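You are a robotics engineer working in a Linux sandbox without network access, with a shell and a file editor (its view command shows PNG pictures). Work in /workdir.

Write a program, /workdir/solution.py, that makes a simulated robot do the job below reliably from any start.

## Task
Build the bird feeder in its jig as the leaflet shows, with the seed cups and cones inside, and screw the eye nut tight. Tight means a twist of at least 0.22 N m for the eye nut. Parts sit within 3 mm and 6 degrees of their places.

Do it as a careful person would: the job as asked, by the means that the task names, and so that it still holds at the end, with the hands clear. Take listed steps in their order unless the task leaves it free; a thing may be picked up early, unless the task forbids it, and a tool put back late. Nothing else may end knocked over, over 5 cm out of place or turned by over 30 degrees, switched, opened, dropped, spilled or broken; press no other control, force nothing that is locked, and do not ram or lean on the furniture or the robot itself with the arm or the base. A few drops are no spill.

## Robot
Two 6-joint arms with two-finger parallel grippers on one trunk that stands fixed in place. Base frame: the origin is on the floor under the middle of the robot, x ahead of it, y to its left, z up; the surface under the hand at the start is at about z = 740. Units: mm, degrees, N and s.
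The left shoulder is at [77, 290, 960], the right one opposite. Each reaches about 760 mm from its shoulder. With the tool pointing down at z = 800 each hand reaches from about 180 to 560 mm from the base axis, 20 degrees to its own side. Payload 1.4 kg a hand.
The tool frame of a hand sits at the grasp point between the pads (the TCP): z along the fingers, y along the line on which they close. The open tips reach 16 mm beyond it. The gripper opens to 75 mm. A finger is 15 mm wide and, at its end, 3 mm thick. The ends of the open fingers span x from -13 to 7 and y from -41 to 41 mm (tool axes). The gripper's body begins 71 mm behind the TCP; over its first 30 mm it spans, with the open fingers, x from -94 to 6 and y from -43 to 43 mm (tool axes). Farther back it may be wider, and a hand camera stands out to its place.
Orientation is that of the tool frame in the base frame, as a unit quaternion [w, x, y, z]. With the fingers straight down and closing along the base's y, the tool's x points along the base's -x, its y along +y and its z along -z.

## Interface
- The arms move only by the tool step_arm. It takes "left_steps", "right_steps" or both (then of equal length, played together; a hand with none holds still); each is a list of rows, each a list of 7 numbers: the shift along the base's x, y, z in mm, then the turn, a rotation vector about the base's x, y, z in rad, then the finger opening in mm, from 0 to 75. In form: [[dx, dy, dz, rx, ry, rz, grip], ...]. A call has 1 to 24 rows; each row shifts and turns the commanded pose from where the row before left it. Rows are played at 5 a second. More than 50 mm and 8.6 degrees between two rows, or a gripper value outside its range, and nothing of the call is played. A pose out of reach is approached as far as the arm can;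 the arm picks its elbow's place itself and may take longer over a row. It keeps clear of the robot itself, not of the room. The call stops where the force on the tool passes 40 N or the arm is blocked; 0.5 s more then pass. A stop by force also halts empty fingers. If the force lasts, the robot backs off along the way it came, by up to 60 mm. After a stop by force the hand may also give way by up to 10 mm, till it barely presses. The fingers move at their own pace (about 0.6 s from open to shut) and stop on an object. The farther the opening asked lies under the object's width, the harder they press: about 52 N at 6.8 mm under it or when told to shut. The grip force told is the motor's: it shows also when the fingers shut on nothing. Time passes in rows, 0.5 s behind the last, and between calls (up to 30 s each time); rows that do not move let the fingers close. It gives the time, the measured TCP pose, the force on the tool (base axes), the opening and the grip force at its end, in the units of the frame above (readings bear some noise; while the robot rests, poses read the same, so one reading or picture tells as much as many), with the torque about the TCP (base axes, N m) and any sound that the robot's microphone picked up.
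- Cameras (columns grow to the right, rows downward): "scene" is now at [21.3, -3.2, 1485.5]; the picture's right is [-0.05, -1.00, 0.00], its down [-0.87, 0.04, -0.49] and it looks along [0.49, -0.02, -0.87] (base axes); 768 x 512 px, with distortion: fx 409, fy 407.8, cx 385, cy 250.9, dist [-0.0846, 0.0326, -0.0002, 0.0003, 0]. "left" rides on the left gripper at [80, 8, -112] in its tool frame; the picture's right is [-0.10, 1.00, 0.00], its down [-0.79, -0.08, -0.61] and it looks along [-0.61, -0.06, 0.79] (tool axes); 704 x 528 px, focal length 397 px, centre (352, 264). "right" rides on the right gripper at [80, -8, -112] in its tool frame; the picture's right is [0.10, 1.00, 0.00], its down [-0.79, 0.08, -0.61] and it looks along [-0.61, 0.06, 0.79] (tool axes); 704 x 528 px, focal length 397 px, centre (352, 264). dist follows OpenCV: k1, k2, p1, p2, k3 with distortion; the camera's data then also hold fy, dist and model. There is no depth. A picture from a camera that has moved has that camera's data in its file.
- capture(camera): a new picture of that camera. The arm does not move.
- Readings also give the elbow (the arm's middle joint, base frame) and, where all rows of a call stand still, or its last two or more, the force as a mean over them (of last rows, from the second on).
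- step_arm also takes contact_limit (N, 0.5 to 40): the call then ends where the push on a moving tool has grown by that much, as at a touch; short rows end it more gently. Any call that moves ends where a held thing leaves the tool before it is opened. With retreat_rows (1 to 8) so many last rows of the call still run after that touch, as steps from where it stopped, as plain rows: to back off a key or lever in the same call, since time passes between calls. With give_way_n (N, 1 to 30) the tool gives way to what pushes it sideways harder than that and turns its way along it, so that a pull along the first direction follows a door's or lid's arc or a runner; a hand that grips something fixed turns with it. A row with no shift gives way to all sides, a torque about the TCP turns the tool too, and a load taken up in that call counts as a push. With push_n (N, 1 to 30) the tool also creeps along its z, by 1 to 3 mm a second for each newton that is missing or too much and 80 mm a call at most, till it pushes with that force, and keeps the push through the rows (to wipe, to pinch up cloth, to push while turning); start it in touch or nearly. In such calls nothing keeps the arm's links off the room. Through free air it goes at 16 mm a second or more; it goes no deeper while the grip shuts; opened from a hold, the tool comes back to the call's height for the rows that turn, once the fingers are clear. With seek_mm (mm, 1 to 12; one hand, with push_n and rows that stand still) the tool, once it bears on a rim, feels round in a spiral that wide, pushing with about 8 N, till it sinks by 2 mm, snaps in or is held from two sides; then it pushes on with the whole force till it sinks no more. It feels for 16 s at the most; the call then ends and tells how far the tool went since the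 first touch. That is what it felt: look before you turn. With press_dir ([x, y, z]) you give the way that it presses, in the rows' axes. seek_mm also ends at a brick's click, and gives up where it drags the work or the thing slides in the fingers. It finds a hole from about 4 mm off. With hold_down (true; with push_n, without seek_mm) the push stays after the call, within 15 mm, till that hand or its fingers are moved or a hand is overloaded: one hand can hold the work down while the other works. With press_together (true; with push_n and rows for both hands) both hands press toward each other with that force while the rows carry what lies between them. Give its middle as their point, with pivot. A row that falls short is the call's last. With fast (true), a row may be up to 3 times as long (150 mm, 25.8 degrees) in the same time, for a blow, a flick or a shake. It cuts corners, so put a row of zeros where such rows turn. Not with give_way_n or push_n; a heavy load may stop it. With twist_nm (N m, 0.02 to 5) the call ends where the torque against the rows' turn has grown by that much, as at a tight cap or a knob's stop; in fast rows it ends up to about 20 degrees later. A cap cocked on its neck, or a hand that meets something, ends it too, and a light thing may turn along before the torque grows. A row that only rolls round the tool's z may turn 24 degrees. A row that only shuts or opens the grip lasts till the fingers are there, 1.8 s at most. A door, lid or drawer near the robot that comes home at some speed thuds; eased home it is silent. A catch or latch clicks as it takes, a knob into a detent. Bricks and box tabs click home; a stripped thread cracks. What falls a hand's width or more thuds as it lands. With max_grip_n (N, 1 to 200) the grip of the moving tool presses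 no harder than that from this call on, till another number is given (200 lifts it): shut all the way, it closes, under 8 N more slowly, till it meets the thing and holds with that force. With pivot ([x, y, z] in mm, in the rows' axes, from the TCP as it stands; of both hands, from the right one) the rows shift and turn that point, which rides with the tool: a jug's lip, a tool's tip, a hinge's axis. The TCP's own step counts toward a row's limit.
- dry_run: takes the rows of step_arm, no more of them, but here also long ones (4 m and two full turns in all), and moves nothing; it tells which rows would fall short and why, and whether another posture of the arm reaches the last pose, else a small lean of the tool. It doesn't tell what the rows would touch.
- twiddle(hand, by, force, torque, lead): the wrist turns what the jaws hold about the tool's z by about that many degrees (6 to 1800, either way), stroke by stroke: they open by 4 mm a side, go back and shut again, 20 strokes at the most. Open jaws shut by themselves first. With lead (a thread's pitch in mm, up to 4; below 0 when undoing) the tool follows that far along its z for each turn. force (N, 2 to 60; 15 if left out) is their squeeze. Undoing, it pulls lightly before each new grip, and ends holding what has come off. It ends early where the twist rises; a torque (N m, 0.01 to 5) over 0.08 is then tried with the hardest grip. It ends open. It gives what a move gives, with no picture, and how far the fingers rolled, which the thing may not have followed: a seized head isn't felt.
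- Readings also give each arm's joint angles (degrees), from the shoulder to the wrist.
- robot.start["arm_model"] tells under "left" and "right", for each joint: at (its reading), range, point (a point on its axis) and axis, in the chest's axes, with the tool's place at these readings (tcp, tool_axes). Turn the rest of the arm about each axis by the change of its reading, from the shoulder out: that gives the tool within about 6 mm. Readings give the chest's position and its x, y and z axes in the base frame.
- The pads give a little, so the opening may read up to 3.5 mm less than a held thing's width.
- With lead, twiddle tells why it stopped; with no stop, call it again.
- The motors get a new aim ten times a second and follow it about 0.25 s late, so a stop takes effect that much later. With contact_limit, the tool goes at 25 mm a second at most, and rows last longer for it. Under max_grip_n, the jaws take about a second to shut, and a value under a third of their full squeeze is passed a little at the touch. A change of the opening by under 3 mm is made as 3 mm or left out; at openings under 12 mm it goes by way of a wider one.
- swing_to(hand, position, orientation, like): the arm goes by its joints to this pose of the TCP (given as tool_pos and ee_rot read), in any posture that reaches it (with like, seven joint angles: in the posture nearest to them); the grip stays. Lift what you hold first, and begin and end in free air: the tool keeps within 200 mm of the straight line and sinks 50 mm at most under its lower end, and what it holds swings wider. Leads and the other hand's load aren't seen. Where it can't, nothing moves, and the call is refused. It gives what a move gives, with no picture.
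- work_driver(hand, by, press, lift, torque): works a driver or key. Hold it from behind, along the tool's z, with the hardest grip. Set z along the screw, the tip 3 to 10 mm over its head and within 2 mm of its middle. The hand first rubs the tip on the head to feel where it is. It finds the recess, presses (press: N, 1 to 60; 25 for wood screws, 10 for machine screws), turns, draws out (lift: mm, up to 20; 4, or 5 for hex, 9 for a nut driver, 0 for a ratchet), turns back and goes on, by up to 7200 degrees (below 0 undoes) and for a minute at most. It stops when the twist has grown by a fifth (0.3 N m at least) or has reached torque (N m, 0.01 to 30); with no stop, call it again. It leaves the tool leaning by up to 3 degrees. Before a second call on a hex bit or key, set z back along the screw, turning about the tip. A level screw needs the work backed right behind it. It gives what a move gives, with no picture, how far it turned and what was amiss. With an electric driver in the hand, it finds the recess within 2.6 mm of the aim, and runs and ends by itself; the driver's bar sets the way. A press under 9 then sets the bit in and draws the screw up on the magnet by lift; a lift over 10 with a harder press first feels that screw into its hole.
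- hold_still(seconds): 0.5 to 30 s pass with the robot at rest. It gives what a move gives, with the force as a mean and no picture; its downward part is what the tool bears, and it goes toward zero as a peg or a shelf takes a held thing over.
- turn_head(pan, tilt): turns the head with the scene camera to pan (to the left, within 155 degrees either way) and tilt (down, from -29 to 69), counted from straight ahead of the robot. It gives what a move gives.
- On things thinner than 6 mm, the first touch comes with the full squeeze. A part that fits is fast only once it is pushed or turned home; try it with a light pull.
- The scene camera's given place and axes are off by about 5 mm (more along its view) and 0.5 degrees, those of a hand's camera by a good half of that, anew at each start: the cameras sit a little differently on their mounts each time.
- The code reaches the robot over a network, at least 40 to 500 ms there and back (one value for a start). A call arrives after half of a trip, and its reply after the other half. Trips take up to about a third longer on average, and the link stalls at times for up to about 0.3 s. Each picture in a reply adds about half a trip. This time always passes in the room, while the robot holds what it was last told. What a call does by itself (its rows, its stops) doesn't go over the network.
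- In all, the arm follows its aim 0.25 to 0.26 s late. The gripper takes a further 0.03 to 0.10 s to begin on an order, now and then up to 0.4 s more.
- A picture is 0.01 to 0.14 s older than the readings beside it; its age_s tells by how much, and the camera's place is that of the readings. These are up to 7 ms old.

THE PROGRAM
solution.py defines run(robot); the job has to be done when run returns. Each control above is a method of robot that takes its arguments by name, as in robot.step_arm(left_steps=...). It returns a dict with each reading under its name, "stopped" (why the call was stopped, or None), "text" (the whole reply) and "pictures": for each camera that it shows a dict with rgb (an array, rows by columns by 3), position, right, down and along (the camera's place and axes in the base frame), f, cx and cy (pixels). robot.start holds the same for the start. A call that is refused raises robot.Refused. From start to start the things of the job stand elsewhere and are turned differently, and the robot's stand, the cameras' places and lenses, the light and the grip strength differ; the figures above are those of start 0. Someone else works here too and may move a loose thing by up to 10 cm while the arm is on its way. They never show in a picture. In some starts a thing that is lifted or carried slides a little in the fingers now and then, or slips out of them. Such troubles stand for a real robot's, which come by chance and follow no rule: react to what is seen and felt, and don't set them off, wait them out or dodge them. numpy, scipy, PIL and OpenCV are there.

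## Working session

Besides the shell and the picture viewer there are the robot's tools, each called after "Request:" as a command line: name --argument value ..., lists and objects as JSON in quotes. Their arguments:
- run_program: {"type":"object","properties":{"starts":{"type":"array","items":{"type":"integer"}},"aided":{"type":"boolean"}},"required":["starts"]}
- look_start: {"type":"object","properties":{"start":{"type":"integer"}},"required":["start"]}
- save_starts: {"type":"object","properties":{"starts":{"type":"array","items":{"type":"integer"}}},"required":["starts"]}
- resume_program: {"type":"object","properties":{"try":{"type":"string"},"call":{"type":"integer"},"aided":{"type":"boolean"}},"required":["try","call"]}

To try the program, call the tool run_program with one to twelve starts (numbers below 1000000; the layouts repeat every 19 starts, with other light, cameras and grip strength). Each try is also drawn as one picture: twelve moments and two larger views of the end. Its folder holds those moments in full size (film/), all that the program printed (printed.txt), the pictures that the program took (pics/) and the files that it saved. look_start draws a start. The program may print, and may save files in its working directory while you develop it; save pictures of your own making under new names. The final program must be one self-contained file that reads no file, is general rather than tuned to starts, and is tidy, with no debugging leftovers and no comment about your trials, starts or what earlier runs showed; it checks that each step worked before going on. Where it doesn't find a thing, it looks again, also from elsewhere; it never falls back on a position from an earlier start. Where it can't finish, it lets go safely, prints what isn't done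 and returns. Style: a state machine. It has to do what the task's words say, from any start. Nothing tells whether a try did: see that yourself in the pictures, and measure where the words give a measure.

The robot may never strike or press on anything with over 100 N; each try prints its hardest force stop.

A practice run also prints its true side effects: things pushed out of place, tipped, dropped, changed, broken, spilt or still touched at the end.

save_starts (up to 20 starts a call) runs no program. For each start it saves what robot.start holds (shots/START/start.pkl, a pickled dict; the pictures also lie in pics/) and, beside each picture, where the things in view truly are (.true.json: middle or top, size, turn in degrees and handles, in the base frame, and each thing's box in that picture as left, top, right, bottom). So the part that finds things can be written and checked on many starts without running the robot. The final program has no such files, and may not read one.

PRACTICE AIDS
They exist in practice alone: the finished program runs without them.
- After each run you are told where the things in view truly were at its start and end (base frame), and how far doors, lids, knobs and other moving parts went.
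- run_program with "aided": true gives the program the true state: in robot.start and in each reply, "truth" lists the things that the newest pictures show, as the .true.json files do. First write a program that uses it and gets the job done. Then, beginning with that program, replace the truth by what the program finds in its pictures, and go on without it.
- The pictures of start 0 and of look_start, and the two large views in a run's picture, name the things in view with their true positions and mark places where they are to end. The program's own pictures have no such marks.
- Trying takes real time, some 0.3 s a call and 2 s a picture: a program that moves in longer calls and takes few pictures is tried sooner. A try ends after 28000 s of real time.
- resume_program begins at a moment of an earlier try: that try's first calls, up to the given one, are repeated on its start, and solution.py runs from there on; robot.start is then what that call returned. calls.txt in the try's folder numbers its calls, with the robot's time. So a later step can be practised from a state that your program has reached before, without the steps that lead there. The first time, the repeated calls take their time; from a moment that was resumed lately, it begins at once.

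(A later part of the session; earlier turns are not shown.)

```bash
cd /workdir && cat src/j_build.py
```

```text
# ---------------------------------------------------------------- the job

def survey_pose(target):
    x = 0.5 * target[0] + 110
    tilt = np.degrees(np.arctan2(target[0] - x + 95, 380)) - 20
    return shift(x, target[1], 980) @ turn(Y, 180 - tilt)


class Builder:
    """The state machine; each state does one thing and returns the next state."""

    MOST_TROUBLES, MOST_ROUNDS, MOST_STROKES = 8, 30, 70

    def __init__(self, robot):
        self.robot = robot
        self.drive = Drive(robot)
        self.world = World(robot, self.drive)
        self.hands = Hands(self.drive, self.world)
        self.seat = self.part = self.leg = self.fitting = self.screwing = self.blocked = self.just_seen = None
        self.scans, self.troubles, self.rounds, self.tight = [], 0, 0, False

    def run(self, state):
        while state:
            try:
                state = state()
            except (Trouble, self.robot.Refused) as trouble:
                print(f"Trouble: {trouble}.")
                self.troubles += 1
                if self.leg:
                    self.leg.first.arm.handicap += 0.7
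                state = self.recover if self.troubles <= self.MOST_TROUBLES else self.finish

    def open_seats(self):
        taken = [part.seat for part in self.world.parts]
        return [seat for step in LEAFLET_STEPS for seat in step if seat not in taken]

    # ---- finding things

    def wake(self):
        for arm in self.drive.arms:
            self.hands.park(arm)
        for pan, tilt in ((0, 60), (0, 52), (15, 60), (-15, 60), (0, 68)):
            if self.world.find_kit(self.world.capture("scene")):
                for arm in self.drive.arms:
                    self.world.calibrate_mount(arm)
                return self.survey
            self.robot.turn_head(pan=pan, tilt=tilt)
        print("The jig was not found.")
        return self.finish

    def table_places(self, step):
        places = apply(self.world.kit, np.array(list(itertools.product(range(-215, 160, step), range(-560, 560, step), [0]))))
        floor = self.world.floor()
        return np.c_[places[:, :2], floor.heights[floor.cells(places)] + 10]

    def scan_from(self, arm):
        self.world.look([arm])
        self.scans.append(self.world.scan(self.world.views[arm], arm.hand))

    def survey(self):
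        """Looks over the whole table."""
        world, hands = self.world, self.hands
        for arm in self.drive.arms:
            hands.park(arm)
        view = world.capture("scene")
        view.cov = spread(8, 1.5)
        world.locate(view, world.bodies())
        self.scans = [world.scan(view, "scene")]
        for arm, x in itertools.product(self.drive.arms, (-110, 100)):
            if hands.try_go(arm, survey_pose(apply(world.kit, np.array([x, -SIDE[arm.hand] * 280, 0])))):
                self.scan_from(arm)
        world.confirm(self.scans)
        return self.search

    def search(self):
        """Looks for the missing parts in the pictures; then also from nearby, where one may be or least has been seen."""
        world, places, visited = self.world, self.table_places(20), np.zeros((0, 3))
        for _ in range(10):
            guess = world.take_stock(self.scans, self.table_places(5))
            if not world.missing:
                break
            neighbours = np.linalg.norm(places[:, None, :2] - places[:, :2], axis=2) < 70
            unseen = neighbours @ np.exp(-2 * sum(scan.sharpness(places) for scan in self.scans))
            targets = ([apply(guess.pose, guess.shape.centre)] if guess else []) + list(places[np.argsort(-unseen)])
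            target = next(each for each in targets if np.linalg.norm(visited - each, axis=1).min(initial=np.inf) > 60)
            visited = np.vstack([visited, target])
            for arm in self.drive.arms[::1 if target[1] > 0 else -1]:
                if self.hands.watch(arm, target + SPHERE[:40] * (30, 30, 4), Z, distances=(230, 300, 380)):
                    self.scan_from(arm)
                    break
        self.scans = []
        return self.choose

    # ---- planning

    def grasps(self, kind):
        """The grasps of a kind; after troubles their costs are blurred, so that another one gets its turn."""
        poses, widths, costs = kind.grasps
        return [poses, widths, costs + 1.5 * self.troubles * RNG.random(len(costs))]

    def source(self, part, room):
        corners = apply(part.pose, part.shape.corners)
        pose = moved(part.pose, np.clip(room.ground(corners) - corners[:, 2].min(), 0, 2) * Z)
        return Spot(room, part.kind, self.grasps(part.kind), [pose], part.way, max(part.travel, 6))

    def target(self, room, grasps):
        seat, kit = self.seat, self.world.kit
        nose = shift(*seat.nose)
        poses = [kit @ seat.pose @ nose @ turn(X, -roll) @ turn(Z, spin) @ inverse(nose) for roll in seat.rolls for spin in seat.spins]
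        costs = np.repeat(0.25 * np.abs(seat.rolls), len(seat.spins))
        return Spot(room, seat.kind, grasps, poses, kit[:3, :3] @ seat.way, seat.travel, (4, 2), seat.stops, costs)

    def free_places(self, part, rests=None):
        """Where the part can be laid without being in the way of the perches or of the part that it has blocked."""
        kit = self.world.kit
        kept = [Body(PERCH.shape, kit @ moved(seat.pose, -40 * seat.way)) for seat in self.open_seats() if seat.kind is PERCH]
        places = self.world.floor([part], kept).free_places(part.kind, rests or part.kind.rests, kit)
        return [(cost + self.rounds * RNG.random(), pose) for cost, pose in places
                if not self.blocked or self.nearness(self.blocked, Body(part.shape, pose)) > 20]

    def nearness(self, leg, body):
        return min(hold.nearness(self.seat.kind.shape, body) for hold in (leg.first, leg.last))

    def candidates(self):
        """The loose parts that suit the seat, the nearest to the jig first.

        That one is the only choice if it lies on the jig, or is a slat, which the growing roof would shut in.
        """
        offsets = {part: abs((inverse(self.world.kit) @ part.pose)[:2, 3]).max()
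                   for part in self.world.loose() if part.kind is self.seat.kind}
        parts = sorted(offsets, key=offsets.get)
        return parts[:1] if parts and (offsets[parts[0]] < 110 or parts[0].kind is SLAT and self.troubles < 3) else parts

    def detour(self, part, source, room, target):
        """A first leg for a part that no hand can bring straight to its seat: to the other hand, or to the mat."""
        arms = self.drive.arms
        finders = (lambda: best_relay(arms, source, room, self.free_places(part), target),
                   lambda: best_handover(arms, source, room, target))
        return next(filter(None, (finder() for finder in finders[::-1 if part.kind.long else 1])), None)

    def choose(self):
        """Picks the next seat of the leaflet, and the part and hold that suit it best."""
        world, arms, seats = self.world, self.drive.arms, self.open_seats()
        if not seats:
            return self.reach_nut
        if seats[0] is not self.seat:
            self.seat, self.troubles, self.rounds = seats[0], 0, 0
            arms[0].handicap = arms[1].handicap = 0.0
        self.count_round()
        self.blocked, self.leg, world.margin = None, None, 3.0 / (1 + self.troubles)
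        parts = self.candidates()
        if not parts:
            raise Trouble(f"no {self.seat.kind.name} is in sight")
        target = self.target(world.room(None, parts if len(parts) == 1 else ()), self.grasps(self.seat.kind))
        for part in parts:
            leg = best_transfer(arms, self.source(part, world.room(None, [part])), target, self.leg.cost - 5 if self.leg else 22)
            if leg:
                self.part, self.leg = part, leg
        return self.take if self.leg and self.leg.cost < 9 else self.make_way

    def make_way(self):
        """Plans as if no other part lay about; if one is then in the way, it is put aside first."""
        world, arms, direct = self.world, self.drive.arms, self.leg
        rooms = [world.room(None, [part, *world.strays()]) for part in self.candidates()]
        options = [(part, self.source(part, room), room) for part, room in zip(self.candidates(), rooms)]
        target = self.target(rooms[0], self.grasps(self.seat.kind))
        finders = (lambda part, source, room: best_transfer(arms, source, target, direct.cost - 4 if direct else 22),
                   lambda part, source, room: self.detour(part, source, room, target),
                   lambda part, source, room: best_relay(arms, source, room, self.free_places(part)))
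        plans = ((finder(*option), option[0]) for finder in finders[:1 if direct else 3] for option in options)
        leg, part = next((plan for plan in plans if plan[0]), (direct, self.part))
        if not leg:
            raise Trouble(f"no way was found to take the {self.seat.kind.name}")
        blockers = [other for other in world.strays() if other is not part and self.nearness(leg, other) < world.margin + 1]
        if leg is direct or not blockers:
            self.leg, self.part = leg, part
            return self.take
        self.blocked = leg
        for blocker in blockers:
            room = world.room(None, [blocker])
            aside = best_relay(arms, self.source(blocker, room), room, self.free_places(blocker))
            if aside:
                self.leg, self.part = aside, blocker
                return self.take
        self.blocked = None
        if not direct:
            raise Trouble(f"the {blockers[0].kind.name} is in the way and can't be moved")
        return self.take

    def count_round(self):
        self.rounds += 1
        if self.rounds > self.MOST_ROUNDS:
            self.troubles = self.MOST_TROUBLES
            raise Trouble(f"the {self.seat.kind.name} gets no nearer to its seat")

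    def carry(self):
        """Decides where the part in hand goes next, as it is truly held."""
        self.count_round()
        part, arms = self.part, self.drive.arms
        room = self.world.room(None, [part])
        held, self.leg = InHand(part, arms), None
        if not self.blocked and self.troubles % 3 != 2:
            self.leg = best_transfer(arms, held, self.target(room, held.grasps), 40)
            if self.leg:
                return self.fit
            self.leg = self.detour(part, held, room, self.target(room, self.grasps(part.kind)))
        self.leg = self.leg or self.way_down(part)
        return self.hand_over if self.leg.taker else self.set_down

    def way_down(self, part):
        """A leg that ends with a held part on the mat; if it can't be laid in a way that it rests in, then as it hangs."""
        arms, room = self.drive.arms, self.world.room(None, [part])
        for rests in (part.kind.rests, [frame(axes=part.pose[:3, :3])]):
            leg = best_relay(arms, InHand(part, arms), room, self.free_places(part, rests))
            if leg:
                return leg
        raise Trouble(f"the {part.kind.name} can't be put anywhere as it is held")

    # ---- doing

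    def take(self):
        hold, noted = self.leg.first, self.part.pose
        if self.part in self.world.strays() and self.part is not self.just_seen:
            self.hands.inspect(self.part, hold.arm)
            self.just_seen = self.part
            if max(gap(noted, self.part.pose)) > 6:
                return self.choose
        if not self.hands.grasp(self.part, hold):
            self.drive.set_grip(hold.arm, AJAR)
            return self.choose
        self.hands.lift(self.part, hold)
        return self.carry

    def hand_over(self):
        self.hands.hand_over(self.part, self.leg.second, self.leg.taker)
        return self.carry

    def set_down(self):
        self.hands.set_down(self.part, self.leg.second)
        self.troubles += self.troubles % 3 == 2
        return self.choose

    def fit(self):
        part, hold = self.part, self.leg.second
        eyes = self.hands.bring(part, hold, self.world.kit[:3, :3] @ self.seat.way)
        self.hands.see(eyes, part)
        if part.kind is CUP:
            self.world.sort_ends(part)
        if max(gap(hold.grasp, inverse(part.in_hand))) > 4:
            return self.carry
        self.fitting = Fitting(self.hands, part, self.seat, hold, eyes)
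        self.fitting.run()
        part.travel, part.way = self.seat.travel, self.fitting.way
        self.hands.let_go(part, hold)
        return self.check

    def check(self):
        if not self.fitting.seated():
            raise Trouble(f"the {self.part.kind.name} is not quite in its seat")
        self.drive.set_grip(self.fitting.arm, AJAR)
        print(f"Put in: {self.part.kind.name}.")
        return self.choose

    def reach_nut(self):
        nut = next(part for part in self.world.parts if part.kind is NUT)
        self.screwing = Screwing(self.hands, nut)
        self.screwing.approach()
        return self.run_down

    def run_down(self):
        if self.screwing.strokes > self.MOST_STROKES:
            raise Trouble("the eye nut does not come down the rod")
        return self.run_down if self.screwing.run_down() else self.tighten

    def tighten(self):
        if not self.screwing.tighten():
            return self.run_down
        if self.screwing.height() > NUT_HOME + 3:
            raise Trouble("the eye nut binds before it is down")
        self.tight = True
        print("The eye nut is tight.")
        return self.finish

    # ---- ending

    def back_out(self, arm):
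        """Gets a hand into free air; it keeps the part that it holds."""
        part = self.hands.held(arm)
        if part and arm.width < EMPTY:
            self.world.lose(part)
        elif not part and arm.grip == 0:
            self.drive.set_grip(arm, arm.width + 14)
        self.hands.leave(arm)
        if not self.hands.held(arm):
            self.drive.set_grip(arm, AJAR)

    def recover(self):
        """Goes on from what the hands still hold, or else from a new look at the table."""
        for arm in self.drive.arms:
            self.back_out(arm)
        return self.carry if self.part and self.part.holder else self.survey if self.world.kit is not None else self.wake

    def lay_aside(self, arm):
        part = self.hands.held(arm)
        if part:
            self.hands.set_down(part, self.way_down(part).second)

    def finish(self):
        """Leaves the hands empty and clear of the feeder, and tells what is not done."""
        self.blocked = None
        for action, arm in itertools.product((self.back_out, self.lay_aside, self.hands.park), self.drive.arms):
            try:
                action(arm)
            except (Trouble, self.robot.Refused) as trouble:
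                print(f"Trouble: {trouble}.")
        left = [f"put in the {seat.kind.name}" for seat in self.open_seats()] + ["tighten the eye nut"] * (not self.tight)
        print("Not done: " + "; ".join(left) + "." if left else "The bird feeder is built.")
        return None
```

```bash
cd /workdir && cat src/i_hands.py
```

```text
# ---------------------------------------------------------------- the hands' moves

def axes_along(way):
    first = unit(np.cross(Y, way))
    return np.array([first, np.cross(way, first), way]).T


class Hands:
    """Moves that keep clear of what the world holds."""

    def __init__(self, drive, world):
        self.drive, self.world = drive, world
        self.exits = {arm: [] for arm in drive.arms}

    def held(self, arm):
        return next((part for part in self.world.parts if part.holder is arm), None)

    def load(self, arm):
        part = self.held(arm)
        return part and (part.shape, part.in_hand)

    def try_go(self, arm, pose):
        room, load = self.world.room(arm), self.load(arm)
        postures = room.clearance(arm, pose, arm.width, load) >= 2 and route(room, arm, arm.joints(pose), arm.width, load)
        if postures:
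            self.drive.sweep(arm, postures)
        return bool(postures)

    def park(self, arm):
        return any(abs(arm.q - q).max() < 4 or self.try_go(arm, arm.pose_at(q)) for q in PARKED)

    def go(self, arm, pose, *coming):
        """Brings the tool to the pose; the other arm makes room for that and for the poses that are to come."""
        other = self.drive.other(arm)
        crowded = Room([], (), arm_skin(other, other.pose, other.width))
        if min(crowded.clearance(arm, goal, 75, self.load(arm)) for goal in (pose, *coming)) < FREE or not self.try_go(arm, pose):
            self.park(other)
            if not self.try_go(arm, pose):
                raise Trouble("no way was found for the arm")

    def watch(self, arm, points, side, ignore=(), coming=(), **span):
        """Puts the hand where its camera sees most of the points, best along the side; returns whether it is there."""
        target = points.mean(0)
        poses = np.vstack([viewpoints(arm, target, **span), arm.pose[None]])
        cameras, q = poses @ arm.mount, arm.joints(poses)
        sight = target - cameras[:, :3, 3]
        bound = (1.5 * (1 - abs(unit(sight) @ side)) ** 2 + np.linalg.norm(sight, axis=1) / 200 + np.exp(-slack(q) / 8)
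                 + np.linalg.norm(q - arm.q, axis=1) / 300 + RNG.random(len(q)) * 0.1)
        bound[-1] -= 0.4
        bound[(poses[:, 2, :3] @ HAND_HULL.T).min(1) + poses[:, 2, 3] < OVER_STRAYS] = np.inf
        room = self.world.room(arm, coming=coming)
        hiders = [body for body in self.world.bodies()[:-2] if body not in ignore]
        other = self.drive.other(arm)
        hiders.append(Body(gripper(round(other.width)), coming[-1] if coming else other.pose))
        costs = np.full(len(poses), np.inf)
        for k in np.argsort(bound):
            if bound[k] >= costs.min() or np.isfinite(costs).sum() > 60:
                break
            if room.clearance(arm, poses[k], arm.width) >= FREE:
                seen = in_picture(cameras[k], points, hiders + [Body(gripper(round(arm.width), False), poses[k])])
                costs[k] = bound[k] - 2 * np.log(seen.mean() + 1e-3)
        return any(k == len(poses) - 1 or self.try_go(arm, poses[k]) for k in np.argsort(costs)[:3] if costs[k] < 9)

    def see(self, arms, part, hoped=()):
        if part.holder and part.holder.width < EMPTY:
            raise Trouble(f"the {part.kind.name} has slipped out")
        if not self.world.look(arms, part, hoped):
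            raise Trouble(f"the {part.kind.name} is not seen where it should be")

    def leave(self, arm):
        """Goes back out of a tight place the way that was noted for it."""
        while self.exits[arm]:
            self.drive.line(arm, *self.exits[arm], pace=7)
            self.exits[arm] = []

    def see_where(self, eyes, part):
        """Looks at a part that is to be grasped."""
        if not part.holder:
            self.world.expect_resting(part)
        self.see(eyes, part)

    def inspect(self, part, arm):
        """Looks at a part that lies about from a safe height, since it may have been moved; at a cup, for its seeds too."""
        for eye in (arm, self.drive.other(arm)):
            if self.watch(eye, apply(part.pose, part.shape.skin[::5]), part.pose[:3, 2] if part.kind is CUP else Z, [part]):
                self.see_where([eye], part)
                if part.kind is not CUP or self.world.sort_ends(part):
                    return

    def reach(self, part, hold):
        """Brings the open fingers round the part; returns the grasp on it, or None if it lies too far off for this hold."""
        drive, arm, giver = self.drive, hold.arm, part.holder
        grasp = hold.grasp if giver else inverse(part.pose) @ hold.pose
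        back, eyes, share = twist_between(hold.pose, hold.empty_out), [arm, giver] if giver else [arm], 1.0
        if not giver:
            self.go(arm, hold.empty_out, hold.pose)
        elif not self.try_go(arm, hold.empty_out):
            raise Trouble("no way was found for the second hand")
        drive.set_grip(arm, hold.opening)
        self.exits[arm] = [hold.empty_out]
        while share > 0.3 and not self.world.shows(arm, part):
            share *= 0.7
            self.world.look([arm])
            drive.line(arm, nudged(hold.pose, back * share), contact_limit=15)
        self.see_where(eyes, part)
        goal = part.pose @ grasp
        mm, degrees = gap(goal, hold.pose)
        if mm > 3 or degrees > 3:
            room = self.world.room(None, [part])
            if mm > 15 or degrees > 15 or min(room.clearance(arm, nudged(goal, back * k / 4), hold.opening) for k in range(5)) < 0:
                self.leave(arm)
                return None
        self.exits[arm] = [nudged(goal, back)]
        drive.line(arm, nudged(goal, back * share), nudged(goal, back * 6 / np.linalg.norm(back[:3])), contact_limit=15)
        self.see_where(eyes, part)
        for rows in (4, 2, 2, 2):
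            drive.settle(arm, part.pose @ grasp, rows)
            if np.linalg.norm((inverse(arm.pose) @ part.pose @ grasp)[:3, 3] / (2.2, 2.5, 1.3)) < 1:
                break
        return grasp

    def grasp(self, part, hold):
        """Takes hold of a part; returns False if it lies too far off for this hold."""
        arm, grasp = hold.arm, self.reach(part, hold)
        if grasp is None:
            return False
        offset = twist_between(np.eye(4), inverse(arm.pose) @ part.pose @ grasp)
        self.drive.set_grip(arm, 0, max_grip_n=part.kind.squeeze)
        note("shut", offset * [1, 1, 1, 57, 57, 57], arm.width, hold.width, arm.force)
        if not max(hold.width - 5, EMPTY) < arm.width < hold.width + 3:
            self.drive.set_grip(arm, hold.opening)
            raise Trouble(f"the fingers missed the {part.kind.name}")
        part.grip(arm, nudged(np.eye(4), offset * (1, 0, 1, 0, 1, 0)) @ inverse(grasp))
        self.exits[arm] = []
        return True

    def lift(self, part, hold):
        arm = part.holder
        self.exits[arm] = [nudged(arm.pose, twist_between(hold.pose, hold.corner)), hold.outside(arm.pose, True)]
        part.travel, part.way = 0.0, -Z
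        self.leave(arm)
        self.see([arm], part)

    def let_go(self, part, hold):
        """Opens the fingers round a part that rests or is held by the other hand, and draws the hand back."""
        arm = hold.arm
        self.drive.relax(arm)
        self.world.refresh()
        if part.holder is arm:
            part.holder = None
        self.exits[arm] = [hold.outside(arm.pose, False)]
        self.drive.set_grip(arm, hold.opening)
        self.leave(arm)

    def hand_over(self, part, giver, taker):
        self.go(giver.arm, giver.pose)
        if self.grasp(part, taker):
            self.let_go(part, giver)
            self.see([taker.arm, giver.arm], part)
        idle = self.drive.other(part.holder)
        self.drive.set_grip(idle, AJAR)
        self.park(idle)

    def bring(self, part, hold, way):
        """Carries a held part to just before its place; returns the arms whose cameras see it there."""
        arm, other = hold.arm, self.drive.other(hold.arm)
        self.go(arm, hold.loaded_out, hold.pose)
        before = hold.corner @ part.in_hand
        side = unit(np.cross(way, (arm.pose @ arm.mount)[:3, 3] - before[:3, 3]))
        watched = self.watch(other, apply(before, part.shape.skin[::5]), side, [part], (hold.pose, hold.corner))
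        return [arm, other] if watched else [arm]

    def set_down(self, part, hold):
        arm = hold.arm
        self.go(arm, hold.loaded_out, hold.pose)
        self.exits[arm] = [arm.pose]
        for height in (12, 4):
            self.world.look([arm], part)
            self.drive.line(arm, moved(hold.part, height * Z) @ inverse(part.in_hand), contact_limit=15)
        self.drive.glide(arm, moved(hold.part, -2 * Z) @ inverse(part.in_hand), 5)
        self.let_go(part, hold)
        part.pose = moved(hold.part, -hold.stop * Z)
        self.see_where([arm], part)
        self.drive.set_grip(arm, AJAR)


class Fitting:
    """Leads a part into its seat, and measures how far it is from home."""

    def __init__(self, hands, part, seat, hold, eyes):
        self.hands, self.drive, self.world = hands, hands.drive, hands.world
        self.part, self.seat, self.hold, self.eyes, self.arm = part, seat, hold, eyes, hold.arm
        self.way = self.world.kit[:3, :3] @ seat.way
        self.home = moved(hold.part, self.way * hold.stop)
        self.nose = apply(self.world.kit @ seat.pose, np.array(seat.nose, float))
        self.feet = self.nose + np.outer(SIGNS, (self.world.kit @ seat.pose)[:3, 0]) * seat.reach

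    def tool(self, short, offset=np.zeros(6)):
        """The tool's pose with the part that far short of home, and off by a twist about its nose."""
        pose = nudged(self.home, lever(self.home[:3, 3] - self.nose) @ offset)
        return moved(pose, -self.way * short) @ inverse(self.part.in_hand)

    def errors(self):
        """For the two feet, how far they are from home: across the way twice, and along it."""
        self.world.refresh()
        return (apply(self.part.pose @ inverse(self.home), self.feet) - self.feet) @ axes_along(self.way)

    def short(self):
        return -self.errors()[:, 2].min()

    def aside(self, mm):
        """The twist that moves the feet across the way in two directions, and against each other, by so many mm."""
        return np.r_[axes_along(self.way)[:, :2] @ mm[:2], self.way * mm[2] / max(self.seat.reach, 60)]

    def push(self, force):
        """The strain with which the hand pushes the part along its way."""
        return self.arm.strain(self.nose - self.way * self.short(), self.way * force)

    def rub(self, gate, radius):
        """Sets the part on the rim, and rubs it round in a spiral so that it may drop in."""
        rows = np.arange(44)
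        angles = RNG.uniform(0, 2 * np.pi, 2) + RNG.choice(SIGNS) * np.outer(rows, (0.62, 0.4))
        sizes = radius * np.interp(rows, (0, 6, 36, 43), (0, 0.3, 1, 0.2))
        offsets = sizes[:, None] * np.c_[np.cos(angles[:, 0]), np.sin(angles[:, 0]), 0.5 * np.sin(angles[:, 1])]
        shorts = gate + np.interp(rows, (0, 8, 43), (2, -1.5, -2.5))
        self.drive.rub(self.arm, [self.tool(short, self.aside(offset)) for short, offset in zip(shorts, offsets)],
                       np.outer((rows / 8).clip(0, 1), self.push(2)))

    def past(self, gate):
        """Whether the part is seen to be well past the gate."""
        self.hands.see(self.eyes, self.part)
        self.tell("seen ")
        return self.short() < gate - 2.2

    def enter(self, gate):
        """Gets the part past a gate; where it meets the rim instead, it is lifted and tried again."""
        depth = max(gate - 4.5, self.hold.stop - 1)
        for attempt in range(12):
            if attempt:
                self.drive.settle(self.arm, self.tool(gate + 3), 3)
            self.hands.see(self.eyes, self.part)
            self.drive.settle(self.arm, self.tool(gate + 2.5), int(abs(self.short() - gate - 2.5) / 3) + 2)
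            self.tell("hover")
            if attempt % 3:
                self.rub(gate, min(2 + 0.4 * attempt, 4.5))
                self.tell("rub  ")
            self.drive.glide(self.arm, self.tool(depth), 3 if attempt % 3 else 8, self.push(1.5))
            self.tell("down ")
            if self.short() < gate - 1 and self.past(gate):
                return
        raise Trouble(f"the {self.part.kind.name} did not go in")

    def advance(self, goal, beyond=0.0):
        """Leads the part on till it is that far short of home; the less it moves, the more it is pushed and jiggled."""
        force = 0.0
        while force < 15 and self.short() > goal + 1.2:
            short = self.short()
            step = min(short - goal + beyond, 3 if force else 14)
            self.drive.glide(self.arm, self.tool(short - step, self.aside(RNG.normal(0, force / 12, 3))), int(step / 2) + 2, self.push(force))
            self.tell("push %.0f" % force)
            if short - self.short() < 0.5 * min(step, short - goal):
                force += 3 + force / 4
        if force:
            self.drive.glide(self.arm, self.tool(self.short()))

    def regrip(self):
        """Takes a part that is partly in farther back, so that the hand can push it the rest of the way."""
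        arm, part = self.arm, self.part
        self.drive.relax(arm)
        self.drive.set_grip(arm, self.hold.opening)
        goal = moved(arm.pose, -self.way * (self.hold.stop + 1))
        for _ in range(3):
            self.drive.settle(arm, goal, 4)
            if gap(arm.pose, goal)[0] < 1.5:
                break
        self.drive.set_grip(arm, 0)
        part.grip(arm, inverse(arm.pose) @ part.pose)
        self.hands.see(self.eyes, part)

    def run(self):
        arm, seat, stop = self.arm, self.seat, self.hold.stop
        before = self.tool(seat.travel + 5 + 0.03 * seat.reach)
        self.hands.exits[arm] = [before, arm.pose]
        self.drive.line(arm, before, contact_limit=15)
        for gate in seat.gates:
            if gate < seat.travel:
                self.advance(gate + 4)
            if gate > stop and self.short() > gate - 2.2:
                self.enter(gate)
        if stop and abs(self.way[2]) < 0.5:
            self.advance(stop)
            if not self.past(seat.travel - 8):
                raise Trouble(f"the {self.part.kind.name} sticks on its way in")
            self.regrip()
            stop = 0
        self.advance(stop, 0.0 if stop else 1.5)
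        if not stop:
            self.drive.glide(arm, self.tool(-0.5), 2, self.push(4))
            self.tell("home ")

    def misfit(self):
        """Looks how far a part that has been let go is from its seat, as a share of what is allowed."""
        part = self.part
        part.cov = spread(1.5, 3 if part.kind is SLAT else 1.5)
        self.hands.see(self.eyes, part, [self.nearest_home()])
        self.home = self.nearest_home()
        part.pose = blend(self.home, spread(3, 4), part.pose, part.cov)
        self.tell("END  ")
        middles = [apply(pose, part.shape.centre) for pose in (part.pose, self.home)]
        return max(self.short() / 2.4, np.linalg.norm(middles[0] - middles[1]) / 3.2, gap(part.pose, self.home)[1] / 5.5)

    def nearest_home(self):
        part = self.part
        home = min((self.world.kit @ self.seat.pose @ twin for twin in part.kind.twins), key=lambda pose: gap(pose, part.pose)[1])
        return unspun(home, part.pose) if part.kind.round or part.kind is NUT else home

    def press(self):
        """Pushes a part that has been let go home with the tips of the shut fingers; returns whether they could get there."""
        arm, drive, room = self.arm, self.drive, self.world.room(self.arm, [self.part])
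        skin, tool = apply(self.home, self.part.shape.skin), self.home @ inverse(self.part.in_hand)
        backs = [moved(tool, -self.way * distance) for distance in np.arange(0, 80, 0.5)]
        touch = next((pose for pose in backs if gripper(0).distance(apply(inverse(pose), skin)).min() > 0), backs[-1])
        over, outside = moved(touch, -self.way * (self.short() + 8)), arm.pose
        if (min(room.clearance(arm, pose, 0) for pose in (touch, over)) < 0
                or not passable(self.world.room(arm), arm, arm.q, arm.joints(over), 0, None, 3)):
            return False
        drive.set_grip(arm, 0)
        self.hands.exits[arm] = [over, outside]
        drive.sweep(arm, [arm.joints(over)], 12)
        self.world.look([arm])
        drive.settle(arm, over)
        drive.glide(arm, moved(touch, self.way), 8, arm.strain(apply(touch, 16 * Z), 6 * self.way))
        note("pressed", twist_between(touch, arm.pose)[:3] @ axes_along(self.way), arm.force)
        self.hands.leave(arm)
        drive.set_grip(arm, self.hold.opening)
        self.part.pose = nudged(self.part.pose, twist_between(self.part.pose, self.home) / 2)
        return True

    def seated(self):
        """Whether the part that has been let go is in its seat, if need be after pressing it; it is then noted there."""
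        part = self.part
        for presses in range(3):
            misfit = self.misfit()
            if misfit < (0.55, 0.8, 1)[presses] or presses == 2 or misfit > 5 or part.kind not in PRESSABLE or not self.press():
                break
        if misfit < 1:
            part.seat, part.pose, part.traced = self.seat, self.home, part.kind is not CONE
        return misfit < 1


class Screwing:
    """Turns the eye nut down the rod in strokes: the leaning hand swings round the rod, lets go and swings back.

    TIGHT is the twist to be read at the wrist; it allows for the joints' friction.
    """

    OPENING, LIGHT_GRIP, TIGHT = 50, 15, 0.5

    def __init__(self, hands, nut):
        self.hands, self.drive, self.world, self.nut = hands, hands.drive, hands.world, nut
        self.arm, self.lean, self.first, self.last = self.plan()
        self.azimuth, self.strokes = (self.first + self.last) / 2, 0

    def height(self):
        return (inverse(self.world.kit) @ self.nut.pose)[2, 3]

    def spin(self):
        return np.degrees(np.arctan2(*(inverse(self.world.kit) @ self.nut.pose)[1::-1, 0]))

    def tool(self, lean, azimuth, height):
        return self.world.kit @ shift(z=height + EYE) @ turn(Z, azimuth) @ turn(Y, 180 - lean) @ shift(1, 0, -7.5)

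    def plan(self):
        """The arm, its lean, and the azimuths between which it swings."""
        room, azimuths, options = self.world.room(None, [self.nut]), np.arange(-140, 141, 10), []
        for arm, lean in itertools.product(self.drive.arms, range(20, 70, 5)):
            tools = np.array([[self.tool(lean, azimuth, height) for azimuth in azimuths] for height in (ROD_TOP, NUT_HOME)])
            costs = stretch(slack(arm.joints(tools)).min(0) - 4) + (lean / 45) ** 2
            costs += [cramp(room.clearance(arm, tool, self.OPENING) - 5) if cost < 9 else 0 for tool, cost in zip(tools[1], costs)]
            options += [(costs[k:k + count + 1].max() + 15 / count, arm, lean, azimuths[k + count], azimuths[k])
                        for count in (9, 18) for k in range(len(azimuths) - count)]
        cost, *choice = min(options, key=lambda option: option[0])
        if cost > 15:
            raise Trouble("no hand can turn the eye nut")
        return choice

    def see(self):
        """Looks at the nut; returns by how many degrees it is short of where the hand has turned it."""
        expected, self.nut.cov = self.spin(), spread(0.7, (1.5, 1.5, 7))
        self.hands.see([self.arm], self.nut)
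        note("nut", (inverse(self.world.kit) @ self.nut.pose)[:3, 3], self.spin(), expected)
        self.nut.pose = self.world.kit @ shift(z=self.height()) @ turn(Z, self.spin())
        return (self.spin() - expected + 90) % 180 - 90

    def swing(self, end, pace, sink=0.0, **options):
        """Swings the hand to an azimuth, by pace degrees a row."""
        count = int(abs(end - self.azimuth) / pace) + 3
        speed = np.minimum(np.minimum(np.arange(1, count + 1), np.arange(count, 0, -1)) / 3, 1)
        tools = [self.tool(self.lean, self.azimuth + share * (end - self.azimuth), self.height() - sink)
                 for share in np.cumsum(speed) / speed.sum()]
        try:
            self.drive.follow(self.arm, self.arm.joints(np.array(tools)), **options)
        finally:
            self.azimuth = end + np.degrees(twist_between(tools[-1], self.arm.pose)[5])
            self.hands.exits[self.arm] = [self.arm.pose @ shift(z=-35)]

    def approach(self):
        arm, goal = self.arm, self.tool(self.lean, self.azimuth, self.height())
        self.hands.park(self.drive.other(arm))
        out = self.world.room(arm).way_out(arm, goal, (-goal[:3, 2], -goal[:3, 2] * (1, 1, 0.3)), self.OPENING, None, 0)
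        self.drive.set_grip(arm, self.OPENING)
        self.hands.go(arm, goal @ shift(z=-35) if out is None else out)
        self.see()
        self.hands.exits[arm] = [arm.pose]
        self.drive.line(arm, self.tool(self.lean, self.azimuth, self.height()), contact_limit=15)

    def take_hold(self, squeeze):
        """Swings back till the pads meet the eye squarely, flat or across, and shuts them."""
        start = self.first + 8 - (self.first + 8 - self.spin()) % 90
        self.swing(start, 8)
        if self.strokes % 4 == 0 or squeeze > self.LIGHT_GRIP:
            self.drive.settle(self.arm, self.tool(self.lean, start, self.height()))
        self.drive.set_grip(self.arm, 0, max_grip_n=squeeze)
        self.strokes += 1
        note("shut", self.arm.width, self.arm.force, self.arm.moment * 100)
        if self.arm.width < EMPTY:
            raise Trouble("the fingers missed the eye nut")
        return start

    def let_go(self, start):
        """Opens the fingers after a stroke that began at this azimuth; returns how far the nut has stayed behind."""
        note("turned", self.azimuth - start, self.arm.width, self.arm.force, self.arm.moment * 100)
        self.nut.pose = self.nut.pose @ turn(Z, self.azimuth - start) @ shift(z=THREAD_PITCH * (self.azimuth - start) / 360)
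        self.drive.relax(self.arm)
        self.drive.set_grip(self.arm, self.OPENING)
        return self.see()

    def run_down(self):
        """One stroke with a grip too light to harm the thread; returns whether the nut still runs freely."""
        start = self.take_hold(self.LIGHT_GRIP)
        try:
            self.swing(self.last, 6, 0.6, twist_nm=0.2)
            free = self.arm.moment[2] < 0.22
        except Trouble:
            free = False
        return self.let_go(start) < 8 and free

    def tighten(self):
        """One stroke with the hardest grip, in steps too small to strip the thread; returns whether the nut is tight."""
        start = aim = self.take_hold(200)
        while self.arm.moment[2] < self.TIGHT and aim > self.last - 8:
            aim -= 0.7 + (self.TIGHT - self.arm.moment[2]) / STIFFNESS[3:].max()
            self.drive.follow(self.arm, [self.arm.joints(self.tool(self.lean, aim, self.height()))] * 2)
            self.azimuth = aim + np.degrees(twist_between(self.tool(self.lean, aim, self.height()), self.arm.pose)[5])
            note("tighten", aim, self.azimuth, self.arm.width, self.arm.force, self.arm.moment * 100)
        tight = self.arm.moment[2] >= self.TIGHT
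        self.let_go(start)
        return tight
```

```bash
cd /workdir && ls runs | tail -40 | tr '\n' ' '; echo; ls runs/025_start116 | head; ls shots | tr '\n' ' '; echo; ls dev | tr '\n' ' '; cat dev/all.py; cat dev/fake.py | head -80; free -m; df -h /workdir | tail -1
```

```text
013_start34 013_start35 013_start36 013_start37 014_start41 015_start41 016_start41 017_start41 017_start45 018_start41 018_start45 019_start38 019_start50 019_start56 020_start20 021_start60 021_start61 022_start77 022_start79 022_start81 022_start86 022_start88 022_start94 023_start102 023_start104 023_start96 023_start98 024_start102 025_start105 025_start106 025_start107 025_start108 025_start109 025_start110 025_start111 025_start112 025_start113 025_start114 025_start115 025_start116 
calls.txt
film
film.png
log.pkl
pics
printed.txt
solution.py
0 1 10 11 12 13 14 15 16 17 18 2 3 4 5 6 7 8 9 
all.py ba.py base0.py base1.py cam.py ed.py fake.py finger.pkl fitpar.py found_a.pkl found_b.pkl hook.py jl.py kin.py ks.py mk.sh model.py mos.py p1.py p2.py p3.py p4.py p5.py p6.py p7.py par5.pkl plot.py poses5.pkl sm.sh st.py sv.py t1.py t10.py t11.py t12.py t13.py t14.py t15.py t16.py t17.py t18.py t19.py t2.py t20.py t21.py t22.py t23.py t24.py t25.py t26.py t27.py t28.py t29.py t3.py t30.py t31.py t32.py t33.py t34.py t35.py t36.py t37.py t38.py t39.py t4.py t40.py t41.py t42.py t43.py t44.py t45.py t46.py t47.py t48.py t49.py t5.py t50.py t51.py t52.py t53.py t6.py t7.py t8.py t9.py viz.py x1.py x10.py x11.py x12.py x13.py x2.py x3.py x4.py x5.py x6.py x7.py x8.py x9.py xb.py zoom.py import glob as _g
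for _f in sorted(_g.glob('/workdir/src/*.py')): exec(compile(open(_f).read(),_f,'exec'))
exec(open('/workdir/dev/viz.py').read())
JS={0:(445,-75),2:(445,-75),1:(495,-25),3:(445,-25),9:(445,-25),11:(445,-25),16:(445,-25),4:(495,-125),8:(495,-125),14:(495,-125),5:(395,75),6:(445,75),18:(445,75),7:(395,-25),10:(395,25),17:(395,25),12:(445,-125),13:(495,25),15:(495,-75)}
class Fake:
    class Refused(Exception): pass
    def __init__(s,n):
        s.start=pickle.load(open('/workdir/shots/%d/start.pkl'%n,'rb')); s.T={h:read_pose(s.start,h) for h in HANDS}; s.w={h:75. for h in HANDS}; s.t=0; s.n=0; s.min_width={h:0 for h in HANDS}
    def reply(s):
        r={'stopped':None,'text':'','time_s':s.t}
        for h in HANDS:
            r[h+'_tool_pos']=s.T[h][:3,3].copy(); r[h+'_ee_rot']=np.roll(Rotation.from_matrix(s.T[h][:3,:3]).as_quat(),1); r[h+'_grip_width']=s.w[h]; r[h+'_wrist_force']=[0,0,0]; r[h+'_moment']=[0,0,0]
        return r
    def step_arm(s,left_steps=(),right_steps=(),**k):
        s.n+=1
        for h,rows in zip(HANDS,(left_steps,right_steps)):
            assert len(rows)<=24
            for r in rows:
                r=np.array(r); assert np.linalg.norm(r[:3])<=50 and np.degrees(np.linalg.norm(r[3:6]))<=8.6,r
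                s.T[h]=nudged(s.T[h],r[:6]); s.w[h]=max(r[6],s.min_width[h]); s.t+=.2
                if slack(joints_for(h,s.T[h]))<-1: print('   FAKE: out of reach',joints_for(h,s.T[h]))
        s.t+=.6
        return s.reply()
    def turn_head(s,**k): return s.reply()
def fake_world(n):
    r=Fake(n); d=Drive(r); w=World(r,d); w.set_kit(shift(*JS[n%19],778)); return r,d,w,Hands(d,w)
               total        used        free      shared  buff/cache   available
Mem:            3984         358        3446          13         404        3626
Swap:              0           0           0
/dev/vda        252G  3.3G   78G   4% /
```

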